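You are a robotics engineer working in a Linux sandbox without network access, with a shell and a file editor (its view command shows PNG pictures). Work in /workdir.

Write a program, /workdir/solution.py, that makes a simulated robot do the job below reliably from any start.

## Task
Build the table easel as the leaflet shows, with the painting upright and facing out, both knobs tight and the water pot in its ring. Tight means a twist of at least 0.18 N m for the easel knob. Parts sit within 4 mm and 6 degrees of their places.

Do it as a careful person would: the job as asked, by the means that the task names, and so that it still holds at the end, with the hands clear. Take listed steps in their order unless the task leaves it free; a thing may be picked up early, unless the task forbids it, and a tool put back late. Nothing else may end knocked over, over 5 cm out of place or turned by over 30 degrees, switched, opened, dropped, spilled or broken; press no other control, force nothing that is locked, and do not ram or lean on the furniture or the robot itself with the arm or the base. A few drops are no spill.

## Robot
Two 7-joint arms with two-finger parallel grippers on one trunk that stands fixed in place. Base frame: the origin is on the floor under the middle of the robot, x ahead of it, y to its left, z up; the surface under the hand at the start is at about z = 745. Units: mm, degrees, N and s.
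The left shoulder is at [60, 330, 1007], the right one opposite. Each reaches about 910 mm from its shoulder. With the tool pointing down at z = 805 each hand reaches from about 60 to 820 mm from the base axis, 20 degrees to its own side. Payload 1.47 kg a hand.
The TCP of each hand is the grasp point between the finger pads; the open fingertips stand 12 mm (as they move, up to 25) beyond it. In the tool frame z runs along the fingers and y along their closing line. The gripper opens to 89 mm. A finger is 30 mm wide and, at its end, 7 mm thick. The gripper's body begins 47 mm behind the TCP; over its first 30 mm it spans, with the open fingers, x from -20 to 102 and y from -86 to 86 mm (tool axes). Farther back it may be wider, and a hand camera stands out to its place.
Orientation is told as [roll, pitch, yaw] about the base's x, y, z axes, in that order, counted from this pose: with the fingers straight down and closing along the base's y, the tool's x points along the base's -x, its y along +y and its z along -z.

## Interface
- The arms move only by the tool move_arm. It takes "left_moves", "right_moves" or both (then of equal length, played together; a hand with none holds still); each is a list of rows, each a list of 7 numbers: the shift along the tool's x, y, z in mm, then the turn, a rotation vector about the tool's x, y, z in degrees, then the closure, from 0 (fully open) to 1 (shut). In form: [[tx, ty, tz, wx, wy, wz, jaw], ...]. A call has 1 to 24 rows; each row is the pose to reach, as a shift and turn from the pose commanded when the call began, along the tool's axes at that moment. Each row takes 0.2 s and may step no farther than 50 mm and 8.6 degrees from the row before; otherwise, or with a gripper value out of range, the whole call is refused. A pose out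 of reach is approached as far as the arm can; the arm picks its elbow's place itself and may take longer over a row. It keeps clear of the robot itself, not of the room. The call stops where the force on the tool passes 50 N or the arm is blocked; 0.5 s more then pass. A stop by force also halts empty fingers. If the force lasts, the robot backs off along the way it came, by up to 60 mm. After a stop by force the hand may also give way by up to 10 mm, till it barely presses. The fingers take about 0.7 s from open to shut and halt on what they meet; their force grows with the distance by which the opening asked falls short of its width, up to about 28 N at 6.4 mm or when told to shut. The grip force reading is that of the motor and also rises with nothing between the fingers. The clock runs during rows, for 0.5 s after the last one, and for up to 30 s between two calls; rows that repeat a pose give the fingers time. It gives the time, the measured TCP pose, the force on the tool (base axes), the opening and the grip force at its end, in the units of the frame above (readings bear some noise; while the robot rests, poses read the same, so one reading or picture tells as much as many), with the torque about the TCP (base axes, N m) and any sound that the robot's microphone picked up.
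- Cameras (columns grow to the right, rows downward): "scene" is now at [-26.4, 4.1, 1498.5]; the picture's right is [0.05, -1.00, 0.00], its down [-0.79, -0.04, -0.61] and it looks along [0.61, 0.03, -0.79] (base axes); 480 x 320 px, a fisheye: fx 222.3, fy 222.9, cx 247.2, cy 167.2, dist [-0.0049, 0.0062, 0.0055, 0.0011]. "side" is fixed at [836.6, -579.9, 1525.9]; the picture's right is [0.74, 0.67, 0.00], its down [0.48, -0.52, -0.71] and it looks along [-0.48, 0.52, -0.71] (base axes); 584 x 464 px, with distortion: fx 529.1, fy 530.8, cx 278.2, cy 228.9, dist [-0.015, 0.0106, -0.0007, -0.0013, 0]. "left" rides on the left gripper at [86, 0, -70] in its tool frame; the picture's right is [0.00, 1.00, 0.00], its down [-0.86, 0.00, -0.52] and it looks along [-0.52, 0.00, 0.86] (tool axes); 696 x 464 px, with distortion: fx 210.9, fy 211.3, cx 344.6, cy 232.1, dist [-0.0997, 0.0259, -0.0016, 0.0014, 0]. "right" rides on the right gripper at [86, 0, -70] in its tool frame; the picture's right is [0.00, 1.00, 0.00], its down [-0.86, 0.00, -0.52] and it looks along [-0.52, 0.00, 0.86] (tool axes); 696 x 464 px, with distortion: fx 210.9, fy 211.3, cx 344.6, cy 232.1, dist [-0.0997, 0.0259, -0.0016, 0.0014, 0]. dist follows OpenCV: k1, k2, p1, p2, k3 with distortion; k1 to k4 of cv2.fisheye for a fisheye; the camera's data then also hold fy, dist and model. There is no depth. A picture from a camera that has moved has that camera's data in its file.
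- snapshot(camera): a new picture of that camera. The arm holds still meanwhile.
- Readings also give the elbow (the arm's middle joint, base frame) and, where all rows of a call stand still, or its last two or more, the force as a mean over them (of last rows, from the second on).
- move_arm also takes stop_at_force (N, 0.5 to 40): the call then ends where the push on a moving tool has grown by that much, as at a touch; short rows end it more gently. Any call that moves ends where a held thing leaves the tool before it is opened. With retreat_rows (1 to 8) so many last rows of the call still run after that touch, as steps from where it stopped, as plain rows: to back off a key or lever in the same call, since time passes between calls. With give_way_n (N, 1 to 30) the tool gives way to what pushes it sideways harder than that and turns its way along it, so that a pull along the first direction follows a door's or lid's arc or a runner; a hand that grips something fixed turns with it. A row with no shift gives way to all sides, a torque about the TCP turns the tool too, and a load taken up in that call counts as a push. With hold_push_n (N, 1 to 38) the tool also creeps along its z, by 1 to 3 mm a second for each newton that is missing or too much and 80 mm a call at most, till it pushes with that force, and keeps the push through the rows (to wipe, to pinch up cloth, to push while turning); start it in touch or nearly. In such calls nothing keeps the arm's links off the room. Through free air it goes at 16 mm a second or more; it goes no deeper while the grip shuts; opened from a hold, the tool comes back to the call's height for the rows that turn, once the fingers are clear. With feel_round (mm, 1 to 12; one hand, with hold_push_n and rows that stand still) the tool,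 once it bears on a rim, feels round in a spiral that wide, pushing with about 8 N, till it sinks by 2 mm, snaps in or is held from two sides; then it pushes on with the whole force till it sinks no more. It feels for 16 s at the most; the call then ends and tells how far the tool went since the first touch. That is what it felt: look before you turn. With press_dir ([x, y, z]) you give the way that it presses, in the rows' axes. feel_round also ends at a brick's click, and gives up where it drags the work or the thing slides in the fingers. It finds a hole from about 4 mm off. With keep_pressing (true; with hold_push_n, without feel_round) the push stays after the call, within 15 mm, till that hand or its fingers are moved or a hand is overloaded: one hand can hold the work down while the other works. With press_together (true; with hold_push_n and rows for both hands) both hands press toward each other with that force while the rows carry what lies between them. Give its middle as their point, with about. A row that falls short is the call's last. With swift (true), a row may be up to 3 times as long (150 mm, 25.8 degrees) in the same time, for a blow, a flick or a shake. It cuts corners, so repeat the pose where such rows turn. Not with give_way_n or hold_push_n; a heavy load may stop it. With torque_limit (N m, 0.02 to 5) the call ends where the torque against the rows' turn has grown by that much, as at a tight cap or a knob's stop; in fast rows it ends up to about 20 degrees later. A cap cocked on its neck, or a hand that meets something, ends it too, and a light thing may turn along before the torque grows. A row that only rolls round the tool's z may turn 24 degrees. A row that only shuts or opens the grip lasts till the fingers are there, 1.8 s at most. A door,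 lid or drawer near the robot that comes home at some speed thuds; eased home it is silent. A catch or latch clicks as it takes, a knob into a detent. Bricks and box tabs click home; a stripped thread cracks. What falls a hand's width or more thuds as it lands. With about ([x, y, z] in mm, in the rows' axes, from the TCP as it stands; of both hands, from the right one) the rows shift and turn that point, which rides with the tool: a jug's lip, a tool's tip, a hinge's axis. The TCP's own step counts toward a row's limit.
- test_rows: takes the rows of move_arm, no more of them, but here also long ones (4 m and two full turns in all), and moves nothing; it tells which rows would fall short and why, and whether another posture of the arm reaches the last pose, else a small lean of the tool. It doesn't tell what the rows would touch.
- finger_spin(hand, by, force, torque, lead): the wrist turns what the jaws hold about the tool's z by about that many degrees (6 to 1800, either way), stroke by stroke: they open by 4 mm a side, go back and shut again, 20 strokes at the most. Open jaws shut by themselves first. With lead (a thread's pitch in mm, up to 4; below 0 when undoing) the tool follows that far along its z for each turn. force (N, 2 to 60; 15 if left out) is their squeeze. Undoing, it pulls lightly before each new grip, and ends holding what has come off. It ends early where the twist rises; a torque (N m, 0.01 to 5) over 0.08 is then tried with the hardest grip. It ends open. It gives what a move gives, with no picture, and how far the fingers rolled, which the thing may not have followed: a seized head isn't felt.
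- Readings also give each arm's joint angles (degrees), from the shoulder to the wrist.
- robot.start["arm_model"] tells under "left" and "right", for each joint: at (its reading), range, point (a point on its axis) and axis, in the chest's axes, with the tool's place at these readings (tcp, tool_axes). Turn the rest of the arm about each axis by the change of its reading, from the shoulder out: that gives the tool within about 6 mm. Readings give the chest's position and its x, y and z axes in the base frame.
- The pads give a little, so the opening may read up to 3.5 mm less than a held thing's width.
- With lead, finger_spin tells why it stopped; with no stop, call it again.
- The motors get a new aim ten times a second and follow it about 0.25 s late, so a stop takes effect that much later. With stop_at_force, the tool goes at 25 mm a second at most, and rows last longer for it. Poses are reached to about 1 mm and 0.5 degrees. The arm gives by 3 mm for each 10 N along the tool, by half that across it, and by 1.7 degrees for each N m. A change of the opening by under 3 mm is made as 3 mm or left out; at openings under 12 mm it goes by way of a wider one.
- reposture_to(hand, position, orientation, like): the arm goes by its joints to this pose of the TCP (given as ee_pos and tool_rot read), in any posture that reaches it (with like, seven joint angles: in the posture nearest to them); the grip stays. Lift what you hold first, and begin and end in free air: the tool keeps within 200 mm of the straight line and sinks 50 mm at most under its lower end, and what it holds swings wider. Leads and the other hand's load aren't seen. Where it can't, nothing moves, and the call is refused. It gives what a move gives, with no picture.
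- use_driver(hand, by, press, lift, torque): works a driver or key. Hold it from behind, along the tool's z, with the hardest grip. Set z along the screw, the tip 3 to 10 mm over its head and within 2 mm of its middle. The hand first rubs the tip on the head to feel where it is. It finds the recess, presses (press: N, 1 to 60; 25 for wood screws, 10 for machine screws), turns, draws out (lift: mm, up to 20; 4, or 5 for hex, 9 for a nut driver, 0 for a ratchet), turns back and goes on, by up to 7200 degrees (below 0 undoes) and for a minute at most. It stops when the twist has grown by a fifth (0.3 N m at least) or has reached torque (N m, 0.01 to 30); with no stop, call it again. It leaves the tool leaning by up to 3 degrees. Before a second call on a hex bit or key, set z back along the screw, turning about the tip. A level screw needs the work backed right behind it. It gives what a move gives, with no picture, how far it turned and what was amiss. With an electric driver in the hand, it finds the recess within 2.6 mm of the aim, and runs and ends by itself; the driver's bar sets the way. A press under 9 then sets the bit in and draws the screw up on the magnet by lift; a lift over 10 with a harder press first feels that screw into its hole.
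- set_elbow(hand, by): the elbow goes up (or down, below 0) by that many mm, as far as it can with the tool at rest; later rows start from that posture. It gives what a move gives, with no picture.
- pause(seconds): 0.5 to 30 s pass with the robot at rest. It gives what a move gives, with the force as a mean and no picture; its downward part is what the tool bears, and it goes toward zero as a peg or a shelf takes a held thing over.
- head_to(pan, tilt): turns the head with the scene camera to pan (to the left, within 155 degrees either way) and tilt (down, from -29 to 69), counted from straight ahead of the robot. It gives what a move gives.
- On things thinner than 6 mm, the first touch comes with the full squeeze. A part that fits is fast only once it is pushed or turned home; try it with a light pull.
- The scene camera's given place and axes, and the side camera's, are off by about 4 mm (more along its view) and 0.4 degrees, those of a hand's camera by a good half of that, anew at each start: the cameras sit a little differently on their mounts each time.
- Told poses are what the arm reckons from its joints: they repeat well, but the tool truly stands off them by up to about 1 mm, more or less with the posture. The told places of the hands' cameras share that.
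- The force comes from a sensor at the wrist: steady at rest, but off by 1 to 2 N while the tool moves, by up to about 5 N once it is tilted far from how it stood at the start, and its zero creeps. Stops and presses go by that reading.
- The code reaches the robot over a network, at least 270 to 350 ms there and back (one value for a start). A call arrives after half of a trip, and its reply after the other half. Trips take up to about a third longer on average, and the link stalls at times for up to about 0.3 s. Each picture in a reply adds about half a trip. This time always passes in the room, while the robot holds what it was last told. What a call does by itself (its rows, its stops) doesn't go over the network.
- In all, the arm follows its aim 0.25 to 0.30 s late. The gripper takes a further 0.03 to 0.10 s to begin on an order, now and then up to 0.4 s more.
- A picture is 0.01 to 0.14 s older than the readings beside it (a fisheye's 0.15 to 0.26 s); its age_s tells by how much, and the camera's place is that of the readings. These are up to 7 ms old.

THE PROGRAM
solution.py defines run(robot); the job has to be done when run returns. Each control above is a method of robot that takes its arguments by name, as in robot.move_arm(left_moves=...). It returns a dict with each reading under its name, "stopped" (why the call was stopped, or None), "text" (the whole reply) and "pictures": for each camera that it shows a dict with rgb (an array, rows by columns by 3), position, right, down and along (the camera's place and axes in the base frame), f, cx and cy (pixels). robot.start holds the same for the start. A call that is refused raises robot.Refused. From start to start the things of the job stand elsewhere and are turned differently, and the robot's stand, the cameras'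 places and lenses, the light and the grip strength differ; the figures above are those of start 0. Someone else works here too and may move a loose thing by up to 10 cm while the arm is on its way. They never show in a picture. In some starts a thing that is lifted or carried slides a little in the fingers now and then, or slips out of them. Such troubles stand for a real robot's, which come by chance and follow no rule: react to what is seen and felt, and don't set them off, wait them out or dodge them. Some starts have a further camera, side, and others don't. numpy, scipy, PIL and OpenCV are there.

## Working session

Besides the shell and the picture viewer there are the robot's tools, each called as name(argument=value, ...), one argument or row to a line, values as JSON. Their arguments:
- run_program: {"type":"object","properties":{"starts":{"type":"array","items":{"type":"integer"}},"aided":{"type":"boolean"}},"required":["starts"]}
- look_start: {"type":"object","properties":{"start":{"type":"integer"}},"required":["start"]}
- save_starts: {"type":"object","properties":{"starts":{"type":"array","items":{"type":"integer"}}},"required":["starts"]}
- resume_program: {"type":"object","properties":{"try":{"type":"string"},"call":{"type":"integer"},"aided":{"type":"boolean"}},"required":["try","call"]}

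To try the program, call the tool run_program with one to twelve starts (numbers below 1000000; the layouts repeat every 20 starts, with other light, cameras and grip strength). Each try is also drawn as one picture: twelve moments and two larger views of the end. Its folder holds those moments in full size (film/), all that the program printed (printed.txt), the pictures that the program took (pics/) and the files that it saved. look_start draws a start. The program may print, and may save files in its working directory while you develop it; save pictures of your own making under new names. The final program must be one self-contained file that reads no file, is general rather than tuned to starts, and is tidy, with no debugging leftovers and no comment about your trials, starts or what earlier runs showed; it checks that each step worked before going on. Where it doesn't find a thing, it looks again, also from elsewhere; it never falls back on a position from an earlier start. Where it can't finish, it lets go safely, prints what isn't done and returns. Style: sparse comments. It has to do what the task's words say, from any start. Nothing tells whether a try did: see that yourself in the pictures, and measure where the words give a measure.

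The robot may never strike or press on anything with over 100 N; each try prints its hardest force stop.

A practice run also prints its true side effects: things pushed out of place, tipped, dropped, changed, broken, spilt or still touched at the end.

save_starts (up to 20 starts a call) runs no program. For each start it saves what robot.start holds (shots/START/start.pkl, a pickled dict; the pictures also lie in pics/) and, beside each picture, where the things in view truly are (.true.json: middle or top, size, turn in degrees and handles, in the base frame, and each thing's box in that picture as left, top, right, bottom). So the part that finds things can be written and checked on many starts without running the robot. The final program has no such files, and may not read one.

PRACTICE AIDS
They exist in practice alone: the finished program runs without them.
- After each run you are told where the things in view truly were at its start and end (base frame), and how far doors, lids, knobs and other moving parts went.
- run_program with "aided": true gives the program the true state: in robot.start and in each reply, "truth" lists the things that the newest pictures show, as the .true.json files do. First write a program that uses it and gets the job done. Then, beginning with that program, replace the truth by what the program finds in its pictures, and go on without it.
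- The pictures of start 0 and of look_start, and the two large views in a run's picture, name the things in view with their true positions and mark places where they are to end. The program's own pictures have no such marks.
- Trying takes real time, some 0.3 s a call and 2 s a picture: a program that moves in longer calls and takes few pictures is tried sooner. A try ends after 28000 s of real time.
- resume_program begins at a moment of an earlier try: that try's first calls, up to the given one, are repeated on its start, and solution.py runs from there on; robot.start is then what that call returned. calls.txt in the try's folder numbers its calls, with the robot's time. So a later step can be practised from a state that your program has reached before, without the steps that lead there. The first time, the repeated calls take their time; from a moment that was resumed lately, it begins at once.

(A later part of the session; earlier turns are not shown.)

```bash
cd /workdir/dev/src; cat d_parts.py e_search.py
```

```text
# ---------------------------------------------------------------- the kit (origins on the underside, front is -y)

class Kind(Shape):
    """A shape with a name, the number of turns that leave it alike and the other ways in which it may lie.

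    paint is its colour throughout, or pairs of a colour and of points just outside its surface.
    """

    def __init__(self, name, paint, fold, tipped, *solids, **details):
        super().__init__(*solids, **details)
        self.name, self.paint, self.fold = name, paint, fold
        self.rests = [np.eye(4)] + [turn(axis, degrees) for axis, degrees in tipped]
        self.alike = [turn(EZ, 360 * i / fold) for i in range(fold)]
        self.cells = lattice(self.hull, 3 * self.spacing)

    def period(self, pose):
        """The turn about the vertical that leaves it alike, lying so."""
        return 360 / self.fold if abs(pose[2, 2]) > 0.7 else 360

    def painted(self, eye):
        if isinstance(self.paint, int):
            return [(self.paint, self.cells)]
        return [(colour, points[~self.hides(points, eye)]) for colour, points in self.paint]


class Obstacle(Shape):
    """Boxes to keep clear of."""

    def __init__(self, boxes):
        self.hull = self.opaque = np.array(boxes)
        self.bounds, self.cylinders = np.array([self.hull[:, 0].min(0), self.hull[:, 1].max(0)]), ()


class Thing:
    """Something on the table. Once it is built in, seat is its pose on the base."""

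    def __init__(self, kind, pose, merit=0.0, fallen=False):
        self.kind, self.pose, self.merit, self.fallen = kind, pose, merit, fallen
        self.seat, self.tries, self.failed_grasps = None, 0, []

    @property
    def middle(self):
        return apply(self.pose, self.kind.middle)

    def settle(self, pose):
        """Takes on a pose that was seen. A round thing can't rest with a slight lean."""
        self.pose, axis = pose, pose[:3, 2]
        if self.kind.fold == ROUND and abs(axis[2]) > 0.99:
            self.pose = about(self.middle, aligning(axis, np.sign(axis[2]) * EZ)) @ pose


def circle(radius, z, count=8):
    return np.array([apply(turn(EZ, 360 * i / count), [radius, 0, z]) for i in range(count)])


def stripe(y, z):
    return np.linspace([-60, y, z], [60, y, z], 9)


TABLE, SPAN, SOCKET_Y, RING_Y = 745.0, 55.0, 14.0, -61.0
SIDES, ROUND, SMALL = (-1, 1), 24, 40
HOLES = [square(s * SPAN, 0, 16.5) for s in SIDES]
FLOWERS = [(WHITE, stripe(0, 119.1)), (GREEN, stripe(-7.4, 21)), (BLUE, stripe(-7.4, 111)),
           (YELLOW, circle(11, -7.4)[:, [0, 2, 1]] + 82 * EZ)]
ROLLED = [(EX, 90), (EX, -90), (EX, 180)]

BASE = Kind("base", OAK, 1, [],
            [piece for s in SIDES for piece in pierced(box(s * 39, s * 71, -89, 89, 0, 28),
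                                                       square(s * SPAN, SOCKET_Y, 15.6, 6))]
            + [box(-39, 39, -89, 89, 0, 6), box(-39, 39, 54, 84, 0, 22), box(-39, 39, -86, -36, 0, 18)],
            rims=[(0, RING_Y, 18, 18.5, 1)], spacing=4)
UPRIGHT = Kind("upright",
               [(OAK, np.concatenate([circle(7.7, z, 4) for z in (80, 120, 160, 200, 208)] + [circle(4.3, 218.2)])),
                (STEEL, np.concatenate([circle(3.1, z, 6) for z in (221, 227, 233)]))], 4,
               [(EY, 90), (EY, 82), (EY, 98)],
               [square(0, 0, 15, 0, 210), square(0, 0, 10, 217.9, 218)], [(0, 0, 2.9, 218, 237)],
               fillers=[square(0, 0, 12.5, 210, 214), square(0, 0, 10, 214, 218)])
STUD = Shape([square(0, 0, 15, 203, 210)], [(0, 0, 2.9, 218, 236.8)], fillers=UPRIGHT.opaque, spacing=1.5)
RISER = Kind("riser", WALNUT, 4, [(EY, 90)], pierced(square(0, 0, 32, 0, 22), square(0, 0, 16.5)), spacing=2)
LEDGE = Kind("ledge", OAK, 1, ROLLED, pierced(box(-90, 90, -13, 18, 0, 24), *HOLES)
             + [box(-90, 90, -38, -13, 0, 12), box(-90, 90, -38, -31, 0, 20)])
PAINTING = Kind("painting", FLOWERS, 1, [(EX, -90)], [box(-75, 75, -7.3, 7.3, 0, 119)], spacing=4)
CLAMP = Kind("clamp bar", WALNUT, 1, ROLLED, pierced(box(-75, 75, -13, 13, 5, 35), *HOLES)
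             + [box(-75, 75, -40, -13, 9, 18), box(-75, 75, -40, -35, 0, 18)])
RAIL = Kind("head rail", OAK, 2, [(EX, 90)], [box(-75, 75, -12, 12, 0, 10)],
            rims=[(s * SPAN, 0, 3.75, z, up) for s in SIDES for z, up in ((0, -1), (10, 1))])
KNOB = Kind("knob", [(WALNUT, np.r_[circle(14.2, 12), circle(8, 24), circle(12, 3.8)]), (YELLOW, circle(6.5, -0.2, 12))],
            ROUND, [(EY, 90), (EY, 180)], cylinders=[(0, 0, 9, 0, 4), (0, 0, 14, 4, 19)],
            rims=[(0, 0, 3.8, 0, -1)], dome=6, spacing=2)
POT = Kind("water pot", [(BLUE, np.r_[circle(17.2, 10), circle(17.2, 26), circle(16, 36.2), circle(9, -0.2)])],
           ROUND, [(EY, 90), (EY, 180)], cylinders=[(0, 0, 17, 0, 36)], rims=[(0, 0, 14.5, 36, 1)])
BOARD = Kind("board", PALE, 2, [], [box(-120, 120, -150, 150, 0, 8)], spacing=10)
LEAFLET = Obstacle([box(-235, 235, -10, 305, -200, 10)])
HOLDER = Obstacle([box(-60, 60, -17.5, 17.5, 0, 25)])
SLOT = Obstacle([box(-56, 56, s * 9, s * 17, 0, 18) for s in SIDES])


# ---------------------------------------------------------------- finding things on the table

SURE, LIKELY = 0.58, 0.14


def nearest_views(views, point, count):
    showing = [view for view in views if view.shows(point[None])[0]]
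    return sorted(showing, key=lambda view: length(view.eye - point))[:count]


def overlap(kind, pose, thing):
    return (gap_to(thing.kind.hull, apply(inverse(thing.pose) @ pose, kind.cells)) < 1).mean()


def outlines(things):
    return [(thing.kind, thing.pose) for thing in things]


def at_ends(points):
    """The foot and the stud are all that tells a lying upright from other long edges."""
    return np.abs(points[:, 2] - 105) > 104


def likeness(kind, pose, views, others=()):
    """How like the thing the views look there (0 to 1), and the weight of the evidence for just this pose."""
    share, shown = agreement(kind, pose, views, others)
    if kind is UPRIGHT and tilt_of(pose) > 30:
        share *= 0.5 + 0.5 * ramp(agreement(kind, pose, views, others, at_ends)[0], 0.2, 0.6)
    matches = np.concatenate([view.match(colour, apply(pose, points)) for view in views
                              for colour, points in kind.painted(apply(inverse(pose), view.eye))] + [[0.3]])
    return share * (0.3 + 0.7 * matches.mean()), shown * (share - 0.35) + 2 * (matches - 0.3).sum() * (
        not isinstance(kind.paint, int))


def best_fit(kind, poses, views, others, freedom=slack(5, 6)):
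    poses = [fit(kind, pose, views, freedom, (4, 2.5, 1.5), others) for pose in poses]
    rated = np.array([likeness(kind, pose, views, others) for pose in poses])
    best = rated[:, 1].argmax()
    return Thing(kind, poses[best], rated[best, 0])


def polish(thing, views, others):
    """Fits from the thing's pose and from a little beside it, till that leads nowhere else."""
    kind, fallen, nudges = thing.kind, thing.fallen, [np.eye(4)]
    for axis, side in itertools.product(np.eye(3), SIDES):
        lever = length(np.cross(kind.points - kind.middle, axis)).max()
        nudges += [shift(*8 * side * axis), about(kind.middle, turn(axis, side * min(400 / lever, 28)))]
    sight = unit(thing.middle - np.mean([view.eye for view in views], axis=0))
    starts = [shift(*depth * sight) @ thing.pose for depth in (0, -20, -10, 10, 20)]
    vertical = np.eye(3)[np.abs(thing.pose[2, :3]).argmax()]
    reverse = about(kind.middle, turn(vertical, kind.period(thing.pose) / 2))
    rolls = [about(kind.middle, turn(EX, angle) @ turn(EZ, end)) for angle in range(0, 360, 45) for end in (0, 180)
             if fallen and kind in (LEDGE, CLAMP, RAIL)]
    thing = best_fit(kind, starts + [thing.pose @ reverse], views, others)
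    for _ in range(4):
        starts = [thing.pose @ nudge for nudge in nudges]
        while rolls:
            starts.append(fit(kind, thing.pose @ rolls.pop(), views, slack(6, 8), (10, 6), others))
        if kind is UPRIGHT and tilt_of(thing.pose) > 30:
            starts += [sweep(kind, [pose @ shift(z=z) for z in np.arange(first, first + 40, 0.5)], views, others, at_ends)
                       for pose in (thing.pose, thing.pose @ reverse) for first in range(-100, 100, 40)]
        before, thing = thing, best_fit(kind, starts, views, others)
        if thing.merit < before.merit + 0.01:
            break
    return Thing(kind, thing.pose, thing.merit, fallen)


def has_room(thing, others):
    return (thing.kind.lowest(thing.pose) > TABLE - 12
            and all(overlap(thing.kind, thing.pose, other) < 0.15 for other in others if isinstance(other.kind, Kind)))


def borrows_edges(thing, views, others):
    """Whether much of the thing's outline only lies on the outlines of other things."""
    def pixels(view, part):
        points = apply(part.pose, part.kind.outline(apply(inverse(part.pose), view.eye))[0])
        return view.project(points[view.shows(points)])

    shared = [[False]]
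    for view in views:
        taken = [pixels(view, other) for other in others if isinstance(other.kind, Kind)] + [[(0, 0)]]
        shared.append(KDTree(np.concatenate(taken)).query(pixels(view, thing))[0] < 1.8)
    return np.concatenate(shared).mean() > 0.44


def grades(values):
    return np.clip(15 * values + 0.5, 0, 15).astype(np.uint8)


class Chart:
    """Edges and colours of several views, laid over one another on level sheets above the table.

    A sheet has a layer for each colour, one for upright edges and one for each direction of level edges.
    """

    CELL, STEP, UPRIGHT, LEVEL, TURNS = 3.0, 4.0, 9, 10, 16

    def __init__(self, views, low, high):
        self.views, self.low, self.sheets = views, np.array(low, float), {}
        self.size = 4 * np.ceil((np.array(high) - low) / self.CELL / 4).astype(int)
        self.sights = [self.sight(view) for view in views]
        top = np.uint8(self.sheet(0)[GREY] + self.sheet(0)[PALE] > 8)
        top = cv2.morphologyEx(top, cv2.MORPH_OPEN, np.ones((7, 7)))
        self.top = cv2.fillConvexPoly(top, cv2.convexHull(cv2.findNonZero(top)), 1) if top.any() else top + 1

    @staticmethod
    def sight(view):
        """A picture of brightness, of tint, and of where the hand and its load leave the sight free."""
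        height, width = view.rgb.shape[:2]
        pixels = np.stack(np.meshgrid(np.arange(3.5, width, 8), np.arange(3.5, height, 8)), -1)
        free = view.shows(view.eye + 400 * view.rays(pixels)).reshape(pixels.shape[:2]).astype(np.float32)
        red, green, blue = cv2.split(cv2.GaussianBlur(view.tones.astype(np.float32), (0, 0), 0.6))
        return (1000 * cv2.merge([green, 1.7 * (red - blue), cv2.resize(free, (width, height))])).astype(np.int16)

    def sheet(self, height):
        level = round(height / self.STEP)
        if level not in self.sheets:
            self.sheets[level] = self.lay(TABLE + level * self.STEP)
        return self.sheets[level]

    def lay(self, z):
        cells = self.low + self.CELL * (4 * np.moveaxis(np.indices(self.size // 4), 0, -1) + 1.5)
        points = np.dstack([cells, np.full(cells.shape[:2], z)])
        total, level, upright, colours = 0.3, 0, 0, 0
        for view, sight in zip(self.views, self.sights):
            ray = points - view.eye
            grid, way, weight = (cv2.resize(np.float32(part), None, fx=4, fy=4)
                                 for part in (view.project(points), unit(ray[..., :2]), (400 / length(ray)) ** 3))
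            *tones, free = cv2.split(cv2.remap(sight, grid, None, cv2.INTER_LINEAR))
            weight *= free > 990
            tensor = sum((cv2.Scharr(tone, cv2.CV_32F, 0, 1) + 1j * cv2.Scharr(tone, cv2.CV_32F, 1, 0)) ** 2
                         for tone in tones)
            edges = tensor * (-weight / (np.abs(tensor) + 2800 ** 2))
            total, level = total + weight, level + edges
            upright = upright + (edges * (way[..., 0] - 1j * way[..., 1]) ** 2).real
            colours = colours + weight[..., None] * cv2.remap(view.colours, grid, None, cv2.INTER_NEAREST)
        edges = [upright] + [(level * np.complex64(np.exp(-2j * np.pi * i / self.TURNS))).real
                             for i in range(self.TURNS)]
        edges = [grades(layer / total) for layer in edges]
        return ([grades(layer / (255 * total)) for layer in cv2.split(colours)]
                + [(layer + cv2.dilate(layer, None) + 1) // 2 for layer in edges])

    def marks(self, kind, rest):
        """What the sheets should show of a thing lying so: groups of marks, each a point, a layer and a direction."""
        if kind is UPRIGHT and tilt_of(rest) > 30:
            halves = np.split(apply(rest, np.linspace(5 * EZ, 205 * EZ, 16)), 2)
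            return ([[(point + [0, 8 * side, 4], self.LEVEL, 0) for point in half for side in SIDES] for half in halves]
                    + [[(point, OAK, None) for point in half] for half in halves])
        eye = apply(inverse(rest), [1, 2, 9000])
        points, tangents = kind.outline(eye)
        points, tangents = apply(rest, points), tangents @ rest[:3, :3].T
        below = (length(points[:, None, :2] - points[:, :2]) < 0.7 * kind.spacing) & (points[:, 2:] < points[:, 2] - 2)
        level = (np.abs(tangents[:, 2]) < 0.5) & ~below.any(1) & (points[:, 2] < 150)
        lengthwise = np.abs(tangents[:, 0]) > 0.7
        groups = [[(point, self.LEVEL, heading(tangent)) for point, tangent in zip(points[chosen], tangents[chosen])]
                  for chosen in (level & lengthwise, level & ~lengthwise)]
        upright = apply(rest, kind.points[np.abs(kind.tangents @ rest[2, :3]) > 0.99])
        groups.append([(point - EZ * (point[2] % 40), self.UPRIGHT, None) for point in upright if point[2] > 80])
        groups.append([(point - EZ * (point[2] > 40) * wrap(point[2], 40), colour, None)
                       for colour, spots in kind.painted(eye) for point in apply(rest, spots)])
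        choose = np.random.default_rng(0).permutation
        return [[group[i] for i in choose(len(group))[:17]] for group in groups if group]

    def gather(self, marks, yaw, lift):
        """For each cell, how well the marks are borne out if the thing lies there."""
        total = np.zeros(self.size, np.uint8)
        offsets = np.round(apply(turn(EZ, yaw), [mark[0] for mark in marks])[:, :2] / self.CELL).astype(int)
        windows = np.c_[np.maximum(-offsets, 0), np.maximum(offsets, 0), np.maximum(self.size - np.abs(offsets), 0)]
        for (point, layer, way), (a, b, c, d, h, w) in zip(marks, windows.tolist()):
            layer += 0 if way is None else round((way + yaw) / 180 * self.TURNS) % self.TURNS
            total[a:a + h, b:b + w] += self.sheet(point[2] + lift)[layer][c:c + h, d:d + w]
        return cv2.LUT(total, np.float32(np.log(np.arange(256) / (15 * len(marks)) + 0.1)))

    def guesses(self, kind, known, fallen):
        """Poses at the places that look most like the thing, the best first."""
        rests = kind.rests if fallen or kind.radius < SMALL else kind.rests[:1]
        lifts = (0,) if kind is BOARD else (0, 8, 16, 28, 40) if fallen else (0, 8, 16)
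        found = []
        for rest in rests:
            rest = shift(*-apply(rest, kind.middle)[:2], -kind.lowest(rest)) @ rest
            period = kind.period(rest)
            yaws = np.linspace(0, period, int(np.ceil(period * min(kind.radius, 150) / 340)), endpoint=False)
            groups, trials = self.marks(kind, rest), list(itertools.product(yaws, lifts))
            best, which = np.full(self.size, -99, np.float32), np.zeros(self.size, np.int16)
            for index, trial in enumerate(trials):
                score = sum(self.gather(marks, *trial) for marks in groups)
                which[score > best] = index
                best = np.maximum(best, score)
            best = np.exp(best / len(groups)) * self.top
            for _ in range(14 + 14 * fallen):
                i, j = np.unravel_index(best.argmax(), best.shape)
                yaw, lift = trials[which[i, j]]
                place = [*self.low + self.CELL * np.array([i, j]), TABLE + lift]
                found.append((float(best[i, j]), flat(place, yaw) @ rest))
                best[max(i - 7, 0):i + 8, max(j - 7, 0):j + 8] = 0
        return [pose for _, pose in sorted(found, key=lambda guess: -guess[0])
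                if all(overlap(kind, pose, thing) < 0.15 + 0.2 * fallen for thing in known)]

    def find(self, kind, count, known, fallen=False):
        """The things of this kind that the views show, besides the known ones. Fallen ones may lie any way."""
        guesses, found = self.guesses(kind, known, fallen), []
        for _ in range(count + 4 + 4 * fallen):
            if not guesses or sum(thing.merit > SURE for thing in found) >= count:
                break
            middle = apply(guesses[0], kind.middle)
            views = nearest_views(self.views, middle, 4)
            poses = [pose for pose in guesses if length(apply(pose, kind.middle) - middle) < 16]
            poses += [about(middle, turn(EZ, 180)) @ pose for pose in poses if kind.period(pose) == 360]
            thing = best_fit(kind, poses, views, outlines(known))
            thing.fallen = fallen
            if fallen and thing.merit > LIKELY:
                thing = polish(thing, views, outlines(known))
                thing.merit *= not borrows_edges(thing, views, known)
            found += [thing] * bool(has_room(thing, known))
            guesses = [guess for guess in guesses if length(apply(guess, kind.middle) - middle) >= 16
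                       and (thing.merit < SURE or overlap(kind, guess, thing) < 0.15)]
        things = []
        for thing in sorted(found, key=lambda thing: -thing.merit):
            if thing.merit > LIKELY and has_room(thing, things):
                things.append(thing)
        return things[:count]

    def bare_spots(self):
        """Places on the table's top, well in from its edge."""
        inner = cv2.erode(self.top, np.ones((45, 45)), borderValue=0)
        return [np.r_[self.low + self.CELL * 16 * cell, TABLE] for cell in np.argwhere(inner[::16, ::16])]

    def cloth(self):
        """A cover for the large yellow patches, which are not of the kit."""
        patches = cv2.morphologyEx(np.uint8(self.sheet(32)[YELLOW] > 8), cv2.MORPH_OPEN, np.ones((15, 15)))
        places = self.low + self.CELL * (6 * np.argwhere(patches[3::6, 3::6]) + 3)
        cover = [square(x, y, 40, 0, 75) for x, y in places]
        return [Thing(Obstacle(cover), shift(z=TABLE))] if cover else []


def find_leaflet(views):
    """The leaflet leans behind the kit: its foot is a long step from the table's grey up to white."""
    points = lattice([box(500, 980, -600, 600, TABLE, TABLE)], 3).reshape(160, 400, 3)
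    steps, total = 0, 0.5
    for view in views:
        pixels = np.float32(view.project(points))
        tones, grey = np.log(np.maximum(view.sample(pixels), 5)), cv2.remap(view.colours[..., GREY], pixels, None, 1)
        shown = view.shows(points)
        shown &= np.roll(shown, 5, 0) & np.roll(shown, -3, 0)
        rise = cv2.dilate((np.roll(tones, -1, 0) - np.roll(tones, 1, 0)).min(2), np.ones((3, 1)))
        steps, total = steps + shown * (ramp(rise, 0.02, 0.12) * np.roll(grey, 5, 0) / 255 - 0.2), total + shown
    found = []
    for yaw in np.arange(-40, 41, 1.5):
        end = np.round(70 * turn(EZ, yaw)[1::-1, 1]).astype(int)
        line = cv2.line(np.zeros((141, 141)), (70 - end).tolist(), (70 + end).tolist(), 1)
        score = cv2.filter2D(steps / total, -1, line / line.sum(), borderType=cv2.BORDER_CONSTANT)
        found.append((score.max(), yaw, score.argmax()))
    score, yaw, cell = max(found)
    return [Thing(LEAFLET, flat(points.reshape(-1, 3)[cell], yaw - 90) @ turn(EX, 62))] if score > 0.15 else []
```

```bash
cd /workdir/dev/src; cat a_geometry.py c_views.py; cat ../ed.py ../dv.py ../t15.py
```

```text
"""Builds the table easel: looks with the hand cameras, fits the parts by sight and by feel."""
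import collections
import contextlib
import functools
import itertools

import cv2
import numpy as np
from scipy.optimize import least_squares
from scipy.spatial import KDTree
from scipy.spatial.transform import Rotation

HANDS = ("left", "right")
EX, EY, EZ = np.eye(3)


# ---------------------------------------------------------------- geometry (4 x 4 poses, mm, degrees)

def shift(x=0.0, y=0.0, z=0.0):
    pose = np.eye(4)
    pose[:3, 3] = x, y, z
    return pose


def turn(axis, degrees=1.0):
    pose = np.eye(4)
    pose[:3, :3] = cv2.Rodrigues(np.radians(degrees) * np.asarray(axis, float))[0]
    return pose


def inverse(pose):
    return np.linalg.inv(pose)


def apply(pose, points):
    return np.asarray(points, float) @ pose[:3, :3].T + pose[:3, 3]


def placed(pose, position):
    pose = pose.copy()
    pose[:3, 3] = position
    return pose


def raised(pose, height):
    return shift(z=height) @ pose


def flat(position, yaw):
    return placed(turn(EZ, yaw), position)


def dot(a, b):
    return np.einsum("...i,...i", a, b)


def length(vectors):
    return np.sqrt(dot(vectors, vectors))


def unit(vectors):
    return vectors / np.maximum(length(vectors), 1e-9)[..., None]


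def across(vectors, axes):
    """The directions that the vectors have square to the axes."""
    return unit(vectors - dot(vectors, axes)[..., None] * axes)


def wrap(angle, period=360.0):
    return (angle + period / 2) % period - period / 2


def heading(vector):
    return np.degrees(np.arctan2(vector[1], vector[0]))


def yaw_of(pose):
    return heading(pose[:3, 0])


def tilt_of(pose):
    return np.degrees(np.arccos(np.clip(pose[2, 2], -1, 1)))


def turn_vector(pose):
    return Rotation.from_matrix(pose[:3, :3]).as_rotvec(degrees=True)


def distance(a, b):
    return length(a[:3, 3] - b[:3, 3])


def angle_between(a, b):
    return length(turn_vector(inverse(a) @ b))


def blend(a, b, share):
    return placed(a @ turn(turn_vector(inverse(a) @ b), share), a[:3, 3] + share * (b[:3, 3] - a[:3, 3]))


def twist(step):
    return placed(turn(step[3:], np.degrees(1.0)), step[:3])


def untwist(pose):
    return np.r_[pose[:3, 3], np.radians(turn_vector(pose))]


def aligning(a, b):
    """The least turn that takes direction a to direction b."""
    axis = np.cross(a, b)
    return turn(unit(axis), np.degrees(np.arctan2(length(axis), np.dot(a, b))))


def about(point, rotation):
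    return shift(*point) @ rotation @ shift(*-np.asarray(point, float))


DOWN = turn(EY, 180)


def tool_pose(position, yaw, pitch=0.0):
    return flat(position, yaw) @ turn(EY, pitch) @ DOWN


def lean_and_yaw(tool):
    lean = aligning(-EZ, tool[:3, 2])
    return np.r_[turn_vector(lean), yaw_of(inverse(lean) @ tool @ DOWN)]


# ---------------------------------------------------------------- pictures and edge fitting

OAK, WALNUT, PALE, GREY, WHITE, BLUE, YELLOW, GREEN, STEEL = range(9)


def ramp(values, start, end):
    return np.clip((values - start) / (end - start), 0, 1)


class View:
    """A hand camera's picture. mount is a list that holds the camera's present correction."""

    def __init__(self, picture, mount):
        self.mount, self.rgb = mount, picture["rgb"]
        self.told = placed(np.eye(4), picture["position"])
        axes = np.column_stack([picture[name] for name in ("right", "down", "along")])
        self.told[:3, :3] = Rotation.from_matrix(axes).as_matrix()
        self.focal = np.array([picture["f"], picture.get("fy", picture["f"])])
        self.centre = np.array([picture["cx"], picture["cy"]])
        self.dist = np.array(picture.get("dist", np.zeros(5)), float)
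        self.image = cv2.GaussianBlur(64 * self.rgb.astype(np.uint16), (0, 0), 0.6)
        self.blockers = []

    @property
    def pose(self):
        return self.told @ self.mount[0]

    @property
    def eye(self):
        return self.pose[:3, 3]

    def project(self, points):
        local = apply(inverse(self.pose), points)
        depth = np.maximum(local[..., 2], 1e-3)
        x, y = local[..., 0] / depth, local[..., 1] / depth
        k1, k2, p1, p2, k3 = self.dist
        r2 = np.minimum(x * x + y * y, 25)
        scale = 1 + r2 * (k1 + r2 * (k2 + r2 * k3))
        bent = [x * scale + 2 * p1 * x * y + p2 * (r2 + 2 * x * x), y * scale + p1 * (r2 + 2 * y * y) + 2 * p2 * x * y]
        return np.clip(self.centre + self.focal * np.stack(bent, -1), -9000, 9000)

    def rays(self, pixels):
        bent = (np.reshape(pixels, (-1, 1, 2)) - self.centre) / self.focal
        straight = cv2.undistortPointsIter(bent, np.eye(3), self.dist, None, None, (cv2.TERM_CRITERIA_COUNT, 20, 0))
        return unit(np.c_[straight[:, 0], np.ones(len(bent))]) @ self.pose[:3, :3].T

    def at_height(self, pixels, z):
        rays = self.rays(pixels)
        return self.eye + rays * ((z - self.eye[2]) / rays[:, 2:])

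    def sample(self, pixels):
        grid = np.asarray(pixels, np.float32).reshape(len(pixels), -1, 2)
        values = cv2.remap(self.image, grid, None, cv2.INTER_CUBIC, borderMode=cv2.BORDER_REPLICATE)
        return values.reshape(*pixels.shape[:-1], 3) / np.float32(64)

    def shows(self, points, others=()):
        pixels = self.project(points)
        shown = ((pixels > 4) & (pixels < np.array(self.rgb.shape[1::-1]) - 5)).all(-1)
        for shape, pose, margin in self.blockers + [(shape, pose, 1.0) for shape, pose in others]:
            back = inverse(pose)
            shown[shown] = ~shape.hides(apply(back, points[shown]), apply(back, self.eye), margin)
        return shown

    def tones(self):
        """The logarithm of the colours, counted from the table's grey."""
        pixels = self.image[:len(self.image) // 2:4, ::4].reshape(-1, 3) / 64
        brightness, saturation = pixels.mean(1), np.ptp(pixels, axis=1) / (pixels.max(1) + 1)
        bright = brightness >= 0.5 * np.percentile(brightness, 90)
        saturation[pixels.max(1) > 250] += 0.2
        grey = np.median(pixels[bright & (saturation <= np.percentile(saturation[bright], 30))], axis=0)
        return np.log((self.image / np.float32(64) + 3) / np.float32(grey + 3)).astype(np.float16)

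    def colours(self):
        """How well each pixel matches each of the colours from OAK to STEEL, from 0 to 255."""
        red, green, blue = cv2.split(self.tones.astype(np.float32))
        light, warm, sunny = (red + green + blue) / 3, red - green, green - blue
        plain = ramp(np.abs(warm), 0.12, 0.06) * ramp(np.abs(sunny), 0.14, 0.07)
        return cv2.merge([cv2.convertScaleAbs(match, alpha=255) for match in (
            ramp(warm, 0.1, 0.2) * ramp(sunny, 0.12, 0.22) * ramp(sunny, 0.65, 0.5),
            ramp(warm, 0.06, 0.14) * ramp(light, -0.05, -0.3) * ramp(warm - sunny, -0.06, 0.03),
            ramp(sunny, 0.04, 0.12) * ramp(light, -0.25, 0) * ramp(warm, 0.22, 0.16) * ramp(sunny, 0.5, 0.35),
            plain * ramp(light, -0.7, -0.4),
            plain * ramp(light, 0, 0.2),
            ramp(blue - red, 0.05, 0.25),
            ramp(sunny, 0.4, 0.6) * ramp(warm, -0.08, -0.02),
            ramp(warm, 0.03, -0.05) * ramp(sunny, 0.15, 0.3),
            ramp(np.abs(warm), 0.16, 0.08) * ramp(np.abs(sunny), 0.22, 0.1) * ramp(light, 0.1, -0.25))])

    def match(self, colour, points):
        """How well the picture matches the colour at those of the points that it shows."""
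        columns, rows = np.round(self.project(points[self.shows(points)])).astype(int).T
        return self.colours[rows, columns, colour] / 255


def step_between(a, b):
    """How much two colours differ, with tint counted strongly, and how bright they are."""
    change, level = b - a, np.maximum(a + b, 0) / 2 + 12
    tint = change - level * (change.sum(-1) / level.sum(-1))[..., None]
    return np.sqrt((change ** 2).mean(-1) + 6 * (tint ** 2).mean(-1)), level.mean(-1) + 20


class Edges:
    """Where a view shows edges near the outline of a shape at a pose."""

    def __init__(self, view, shape, pose, reach, others=(), keep=None):
        points, tangents = shape.outline(apply(inverse(pose), view.eye))
        shown = view.shows(apply(pose, points), others)
        points, tangents = points[shown], tangents[shown]
        pixels = view.project(apply(pose, points))
        along = view.project(apply(pose, points + tangents)) - pixels
        normals = unit(along)[:, ::-1] * [1, -1]
        stretch = np.maximum(0.6 * shape.spacing * length(along), 1.0)
        pairs = KDTree(pixels).query_pairs(2 * reach + 5, output_type="ndarray")
        i, j = np.r_[pairs, pairs[:, ::-1]].T
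        apart = ((pixels[j] - pixels[i]) * normals[i]).sum(1)
        beside = ((np.abs(((pixels[j] - pixels[i]) * unit(along)[i]).sum(1)) < stretch[j])
                  & (np.abs((normals[i] * normals[j]).sum(1)) > 0.8)
                  & (length(np.cross(points[j] - points[i], tangents[i])) > 1.4))
        above, below = room = np.full((2, len(points)), 99.0)
        np.minimum.at(room, ((apart[beside] < 0).astype(int), i[beside]), np.abs(apart[beside]))
        chosen = (np.maximum(above, below) > 2.5) & (True if keep is None else keep(points))
        self.view, self.points, self.normals = view, points[chosen], normals[chosen]
        self.weights = (np.clip(shape.spacing * length(along) / 3, 0, 1)
                        * np.clip(np.minimum(above, below) / 3.5, 0.4, 1) ** 3)[chosen]
        self.found, self.offsets, self.strength = pixels[chosen], np.zeros(chosen.sum()), np.zeros(chosen.sum())
        if chosen.any():
            self.search(reach, above[chosen], below[chosen])

    def search(self, reach, above, below):
        steps = np.arange(-np.ceil(reach) - 1.5, np.ceil(reach) + 1.6, 0.5)
        sideways = self.normals[:, ::-1] * [1, -1]
        grid = (self.found[:, None, None] + steps[:, None, None] * self.normals[:, None, None]
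                + np.array([-1.3, 0, 1.3])[:, None] * sideways[:, None, None])
        colours = self.view.sample(grid)
        profile = colours.mean(2)
        slope, level = step_between(profile[:, :-2], profile[:, 2:])
        slant = np.sqrt(((colours[:, 2:-2, 2] - colours[:, 2:-2, 0]) ** 2).mean(2)) / 2.6
        before, here, after, steps = slope[:, :-2], slope[:, 1:-1], slope[:, 2:], steps[2:-2]
        contrast = np.maximum(here - slant - 0.7, 0) / level[:, 1:-1]
        strength = contrast ** 2 / (contrast ** 2 + 0.04 ** 2) * ((here >= before) & (here > after))
        own = (steps < np.maximum(0.6 * above, 1.5)[:, None]) & (-steps < np.maximum(0.6 * below, 1.5)[:, None])
        merit = strength * contrast ** 0.3 * np.exp(-(steps / reach) ** 2) * np.where(own, 1, 0.4)
        best = np.arange(len(merit)), merit.argmax(1)
        bend = np.minimum(before[best] - 2 * here[best] + after[best], -1e-6)
        self.offsets = steps[best[1]] + np.clip(0.25 * (before[best] - after[best]) / bend, -0.3, 0.3)
        self.strength = strength[best]
        self.found = self.found + self.offsets[:, None] * self.normals

    def misses(self, pose):
        """How far each found edge lies from its place (pixels), and how that changes with a shift of its point."""
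        world = apply(pose, self.points)
        pixels = self.view.project(world)
        gradient = ((self.view.project(world[:, None] + 0.1 * np.eye(3)) - pixels[:, None]) * self.normals[:, None])
        return ((self.found - pixels) * self.normals).sum(1), world, gradient.sum(2) * 10


def leverage(pose, points, gradient):
    """Gradients by a shift of the points, turned into gradients by a twist of the pose."""
    rotation = pose[:3, :3]
    return np.c_[gradient @ rotation, np.cross(points - pose[:3, 3], gradient) @ rotation]


def slack(mm, degrees):
    return np.r_[np.broadcast_to(mm, 3), np.radians(np.broadcast_to(degrees, 3))]


def fit(shape, pose, views, freedom=slack(20, 20), reaches=(6, 4, 2.5, 1.5), others=(), keep=None):
    """Moves the pose, as far as its freedom lets it, till the outline lies on edges in the views."""
    prior = pose
    for reach in reaches:
        found = [Edges(view, shape, pose, reach, others, keep) for view in views]
        for _ in range(3):
            normal, pull = np.diag(freedom ** -2.0), -untwist(inverse(prior) @ pose) / freedom ** 2
            for edges in found:
                miss, world, gradient = edges.misses(pose)
                rows = leverage(pose, world, gradient)
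                weights = edges.weights * edges.strength / (1 + (miss / (0.4 * reach)) ** 2) ** 2
                normal, pull = normal + rows.T @ (weights[:, None] * rows), pull + rows.T @ (weights * miss)
            pose = pose @ twist(np.linalg.solve(normal, pull))
    return pose


def sweep(shape, poses, views, others=(), keep=None):
    """That one of many poses, all near the first, which lays the outline on the clearest edges."""
    poses, scores = np.asarray(poses), np.zeros(len(poses))
    for edges in (Edges(view, shape, poses[0], 1, others, keep) for view in views):
        if len(edges.points):
            pixels = edges.view.project(edges.points @ poses[:, :3, :3].mT + poses[:, None, :3, 3])
            slope, level = step_between(*(edges.view.sample(pixels + side * edges.normals) for side in (-1, 1)))
            scores += (slope / (slope + 0.15 * level)) @ edges.weights
    return poses[scores.argmax()]


def agreement(shape, pose, views, others=(), keep=None):
    """The share of the outline that the views bear out, and how much of it they show."""
    found = [Edges(view, shape, pose, 2, others, keep) for view in views]
    hits = sum((edges.weights * edges.strength * np.exp(-(edges.offsets / 1.2) ** 2)).sum() for edges in found)
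    shown = sum(edges.weights.sum() for edges in found)
    return hits / (shown + 1.5), shown
def ed(f,*pairs):
    f='/workdir/dev/'+(f if '.' in f else __import__('glob').glob(f'/workdir/dev/src/{f}_*.py')[0][13:]); s=open(f).read()
    for a,b in zip(pairs[::2],pairs[1::2]):
        if isinstance(a,tuple):
            i=s.index(a[0]); j=s.index(a[1],i+1) if a[1] else len(s); s=s[:i]+b+s[j:]
        else:
            assert s.count(a)==1,(s.count(a),a); s=s.replace(a,b)
    open(f,'w').write(s)
import glob,sys,pickle,time
sys.path.insert(0,'/workdir/dev')
from viz import load,save,grid,rect,loadpic
for _f in sorted(glob.glob('/workdir/dev/src/*.py')): exec(compile(open(_f).read(),_f,'exec'))
np.set_printoptions(suppress=True,linewidth=200,precision=2)
def draw(view,items,s=3,pad=25,found=True,others=(),gamma=1):
    px=np.concatenate([view.project(apply(p,sh.points)) for sh,p in items])
    lo=np.maximum(px.min(0)-pad,0).astype(int); hi=np.minimum(px.max(0)+pad,view.rgb.shape[1::-1]).astype(int)
    if (hi-lo<5).any(): return np.zeros((10,10,3),np.uint8)
    if s>20: s=s/max(hi-lo)
    im=cv2.resize(view.rgb[lo[1]:hi[1],lo[0]:hi[0]],None,fx=s,fy=s,interpolation=cv2.INTER_CUBIC)
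    im=(255*(im/255.)**gamma).astype(np.uint8)
    f=lambda q: tuple(np.round(((q-lo+.5)*s-.5)*16).astype(int))
    for sh,p in items:
        e=Edges(view,sh,p,2.5,others)
        for q,m,st in zip(view.project(apply(p,e.points)),e.found,e.strength):
            if found and st>.3: cv2.line(im,f(q),f(m),(255,0,0),1,cv2.LINE_AA,4)
            cv2.circle(im,f(q),12,(0,255,0) if st>.3 else (0,120,255),-1,cv2.LINE_AA,4)
    return im
def lines(shape,vp,reach=3,minw=6):
    """per model edge: least-squares offset from (view,pose) pairs"""
    G={}
    for v,P in vp:
        e=Edges(v,shape,P,reach); miss,w,g=e.misses(P); g=g@P[:3,:3]
        for p,m,gg,st,wt in zip(e.points,miss,g,e.strength,e.weights):
            i=np.argmin(length(shape.points-p))
            if length(shape.points[i]-p)>1e-6: continue
            t=shape.tangents[i]; ax=np.argmax(abs(t))
            if abs(t[ax])<.99999: continue
            G.setdefault((ax,*[round(float(p[k]),1) if k!=ax else None for k in range(3)]),[]).append((*gg,m,st*wt))
    for k,r in sorted(G.items(),key=lambda a:str(a[0])):
        r=np.array(r); w=r[:,4].copy()
        if w.sum()<minw: continue
        for _ in range(8):
            A=r[:,:3]; d=np.linalg.solve(A.T@(w[:,None]*A)+np.eye(3)*.05,A.T@(w*r[:,3])); res=r[:,3]-A@d; w=r[:,4]/(1+(res/.4)**2)
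        print('xyz'[k[0]],[None if a is None else a for a in k[1:]],'->',[None if a is None else round(float(a+b),1) for a,b in zip(k[1:],d)],'n',int(w.sum()),'res',round(float(np.median(abs(res))),2))
if 'hand_shape' not in globals(): exec(open('/workdir/dev/ex.py').read().split('import pickle')[0])
def rd(st,h):
    T=np.eye(4); T[:3,:3]=Rotation.from_euler('xyz',st[h+'_tool_rot'],degrees=True).as_matrix(); return placed(T@DOWN,st[h+'_ee_pos'])
def lv(f,mount=None,h=None):
    p=load(f); h=h or p['hand']; v=View(p,mount or [p.get('mount',np.eye(4))]); v.hand=h; st=p['state']; v.tool=rd(st,h); v.state=st; v.truth=p.get('truth'); v.aim=p.get('aim')
    v.blockers=[(hand_shape(st[h+'_width']),v.tool,2.5)]; return v
def tpose(truth,name,shape,i=0):
    t=sorted([t for t in truth if t['name']==name],key=lambda t:t['centre'][1])[i]
    return flat(t['centre'],t['yaw'])@shift(*-shape.middle)
cv2.setNumThreads(1)
def rdir(r): a,b=r.split('_'); return f'/workdir/runs/{int(a):03d}_start{b}'
@functools.cache
def tape(r,upto=1500):
    f=open(rdir(r)+'/tape.pkl','rb'); o=[]
    while len(o)<=upto:
        try: o.append(pickle.load(f))
        except Exception: break
    return o
def state(r,n):
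    class U(pickle.Unpickler):
        def persistent_load(s,k): return None if k in('none','robot') else globals()[k]
    b=Builder.__new__(Builder); d,b.call=U(open(rdir(r)+f'/state{n}.pkl','rb')).load(); b.__dict__.update(d); return b
def snaps(r,a,b): return [i for i,(n,k,q) in enumerate(tape(r)) if n=='snapshot' and a<=i<=b]
def stepsnaps(r,n):
    import os
    return snaps(r,state(r,n).call+1,state(r,n+1).call if os.path.exists(rdir(r)+f'/state{n+1}.pkl') else 9999)
def tv(r,i):
    n,k,q=tape(r)[i]; h=k['camera']; p=dict(q['pictures'][h]); p['rgb']=cv2.imdecode(p['rgb'],1)
    st=[x for _,_,x in tape(r)[:i] if h+'_ee_pos' in x][-1]
    v=View(p,state(r,0).arms[h=='right'].mount); v.tool=rd(st,h); v.blockers=[(hand_shape(st[h+'_width']),v.tool,2.5)]; v.truth=q.get('truth'); v.hand=h; v.n=i; return v
def near(truth,name,kind,point):
    t=min([t for t in truth if t['name'].endswith(name)],key=lambda t:length(np.array(t['centre'])-point))
    return flat(t['centre'],t['yaw'])@shift(*-kind.middle)
def crop(v,point,r=30,s=4):
    c=v.project(np.array(point,float)); M=np.array([[s,0,-(c[0]-r)*s],[0,s,-(c[1]-r)*s]]); return cv2.warpAffine(v.rgb,M,(int(2*r*s),int(2*r*s)),flags=cv2.INTER_CUBIC)
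KN={k.name:k for k in KIT}
def unsh(k): return KN[k] if isinstance(k,str) else Obstacle(k)
def unv(d,blockers=True):
    v=View({**d['pic'],'rgb':cv2.imdecode(d['pic']['png'],1)},[d['mount']]); v.truth=d['truth']; v.n=d['n']
    if blockers: v.blockers=[(unsh(k),p,m) for k,p,m in d['blockers']]
    return v
def samples(pat='*'): return [s for f in sorted(glob.glob(f'/tmp/rp_{pat}.pkl')) for s in pickle.load(open(f,'rb'))]
TN={'base':'base','upright':'upright','riser':'block','ledge':'ledge','painting':'painting','clamp bar':'bar','head rail':'rail','knob':'knob','water pot':'pot'}
def tru(v,kind,pose):
    c=[u for u in v.truth if u['name'].endswith(TN[kind.name])]
    return min(c,key=lambda u:length(apply(pose,kind.middle)-u['centre'])) if c else None
from dv import *
S=samples(); G=[]
for s in S:
    if s['t']=='take': G.append([s])
    elif s['t']=='held': G[-1].append(s)
for name in KN:
  for g in G:
    if g[0]['kind']!=name or len(g)<3: continue
    kind=KN[name]; o=[]
    for s in (g[0],g[min(len(g)-1,3)]):
        v=unv(s['view'],False); hand=[(hand_shape(s['width']),s['tool'])]; P=s['tool']@s['first']
        st=[s['tool']@shift(x,0,z)@s['first'] for x in (0,-3,3) for z in (0,-4,4,9,14)]
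        Q=best_fit(kind,st,[v],hand,slack([4,1,4],[2,3,1])).pose
        d=apply(inverse(s['tool']),apply(Q,kind.middle))-apply(s['first'],kind.middle)
        o.append('%.2f>%.2f %s%s'%(agreement(kind,P,[v],hand)[0],agreement(kind,Q,[v],hand)[0],np.round(d,1),turn_vector(inverse(P)@Q).round().astype(int)))
    print(name[:4],s['r'][3:],v.n,' | '.join(' '.join(x.split()) for x in o),int(agreement(kind,Q,[v],hand)[1]))
```

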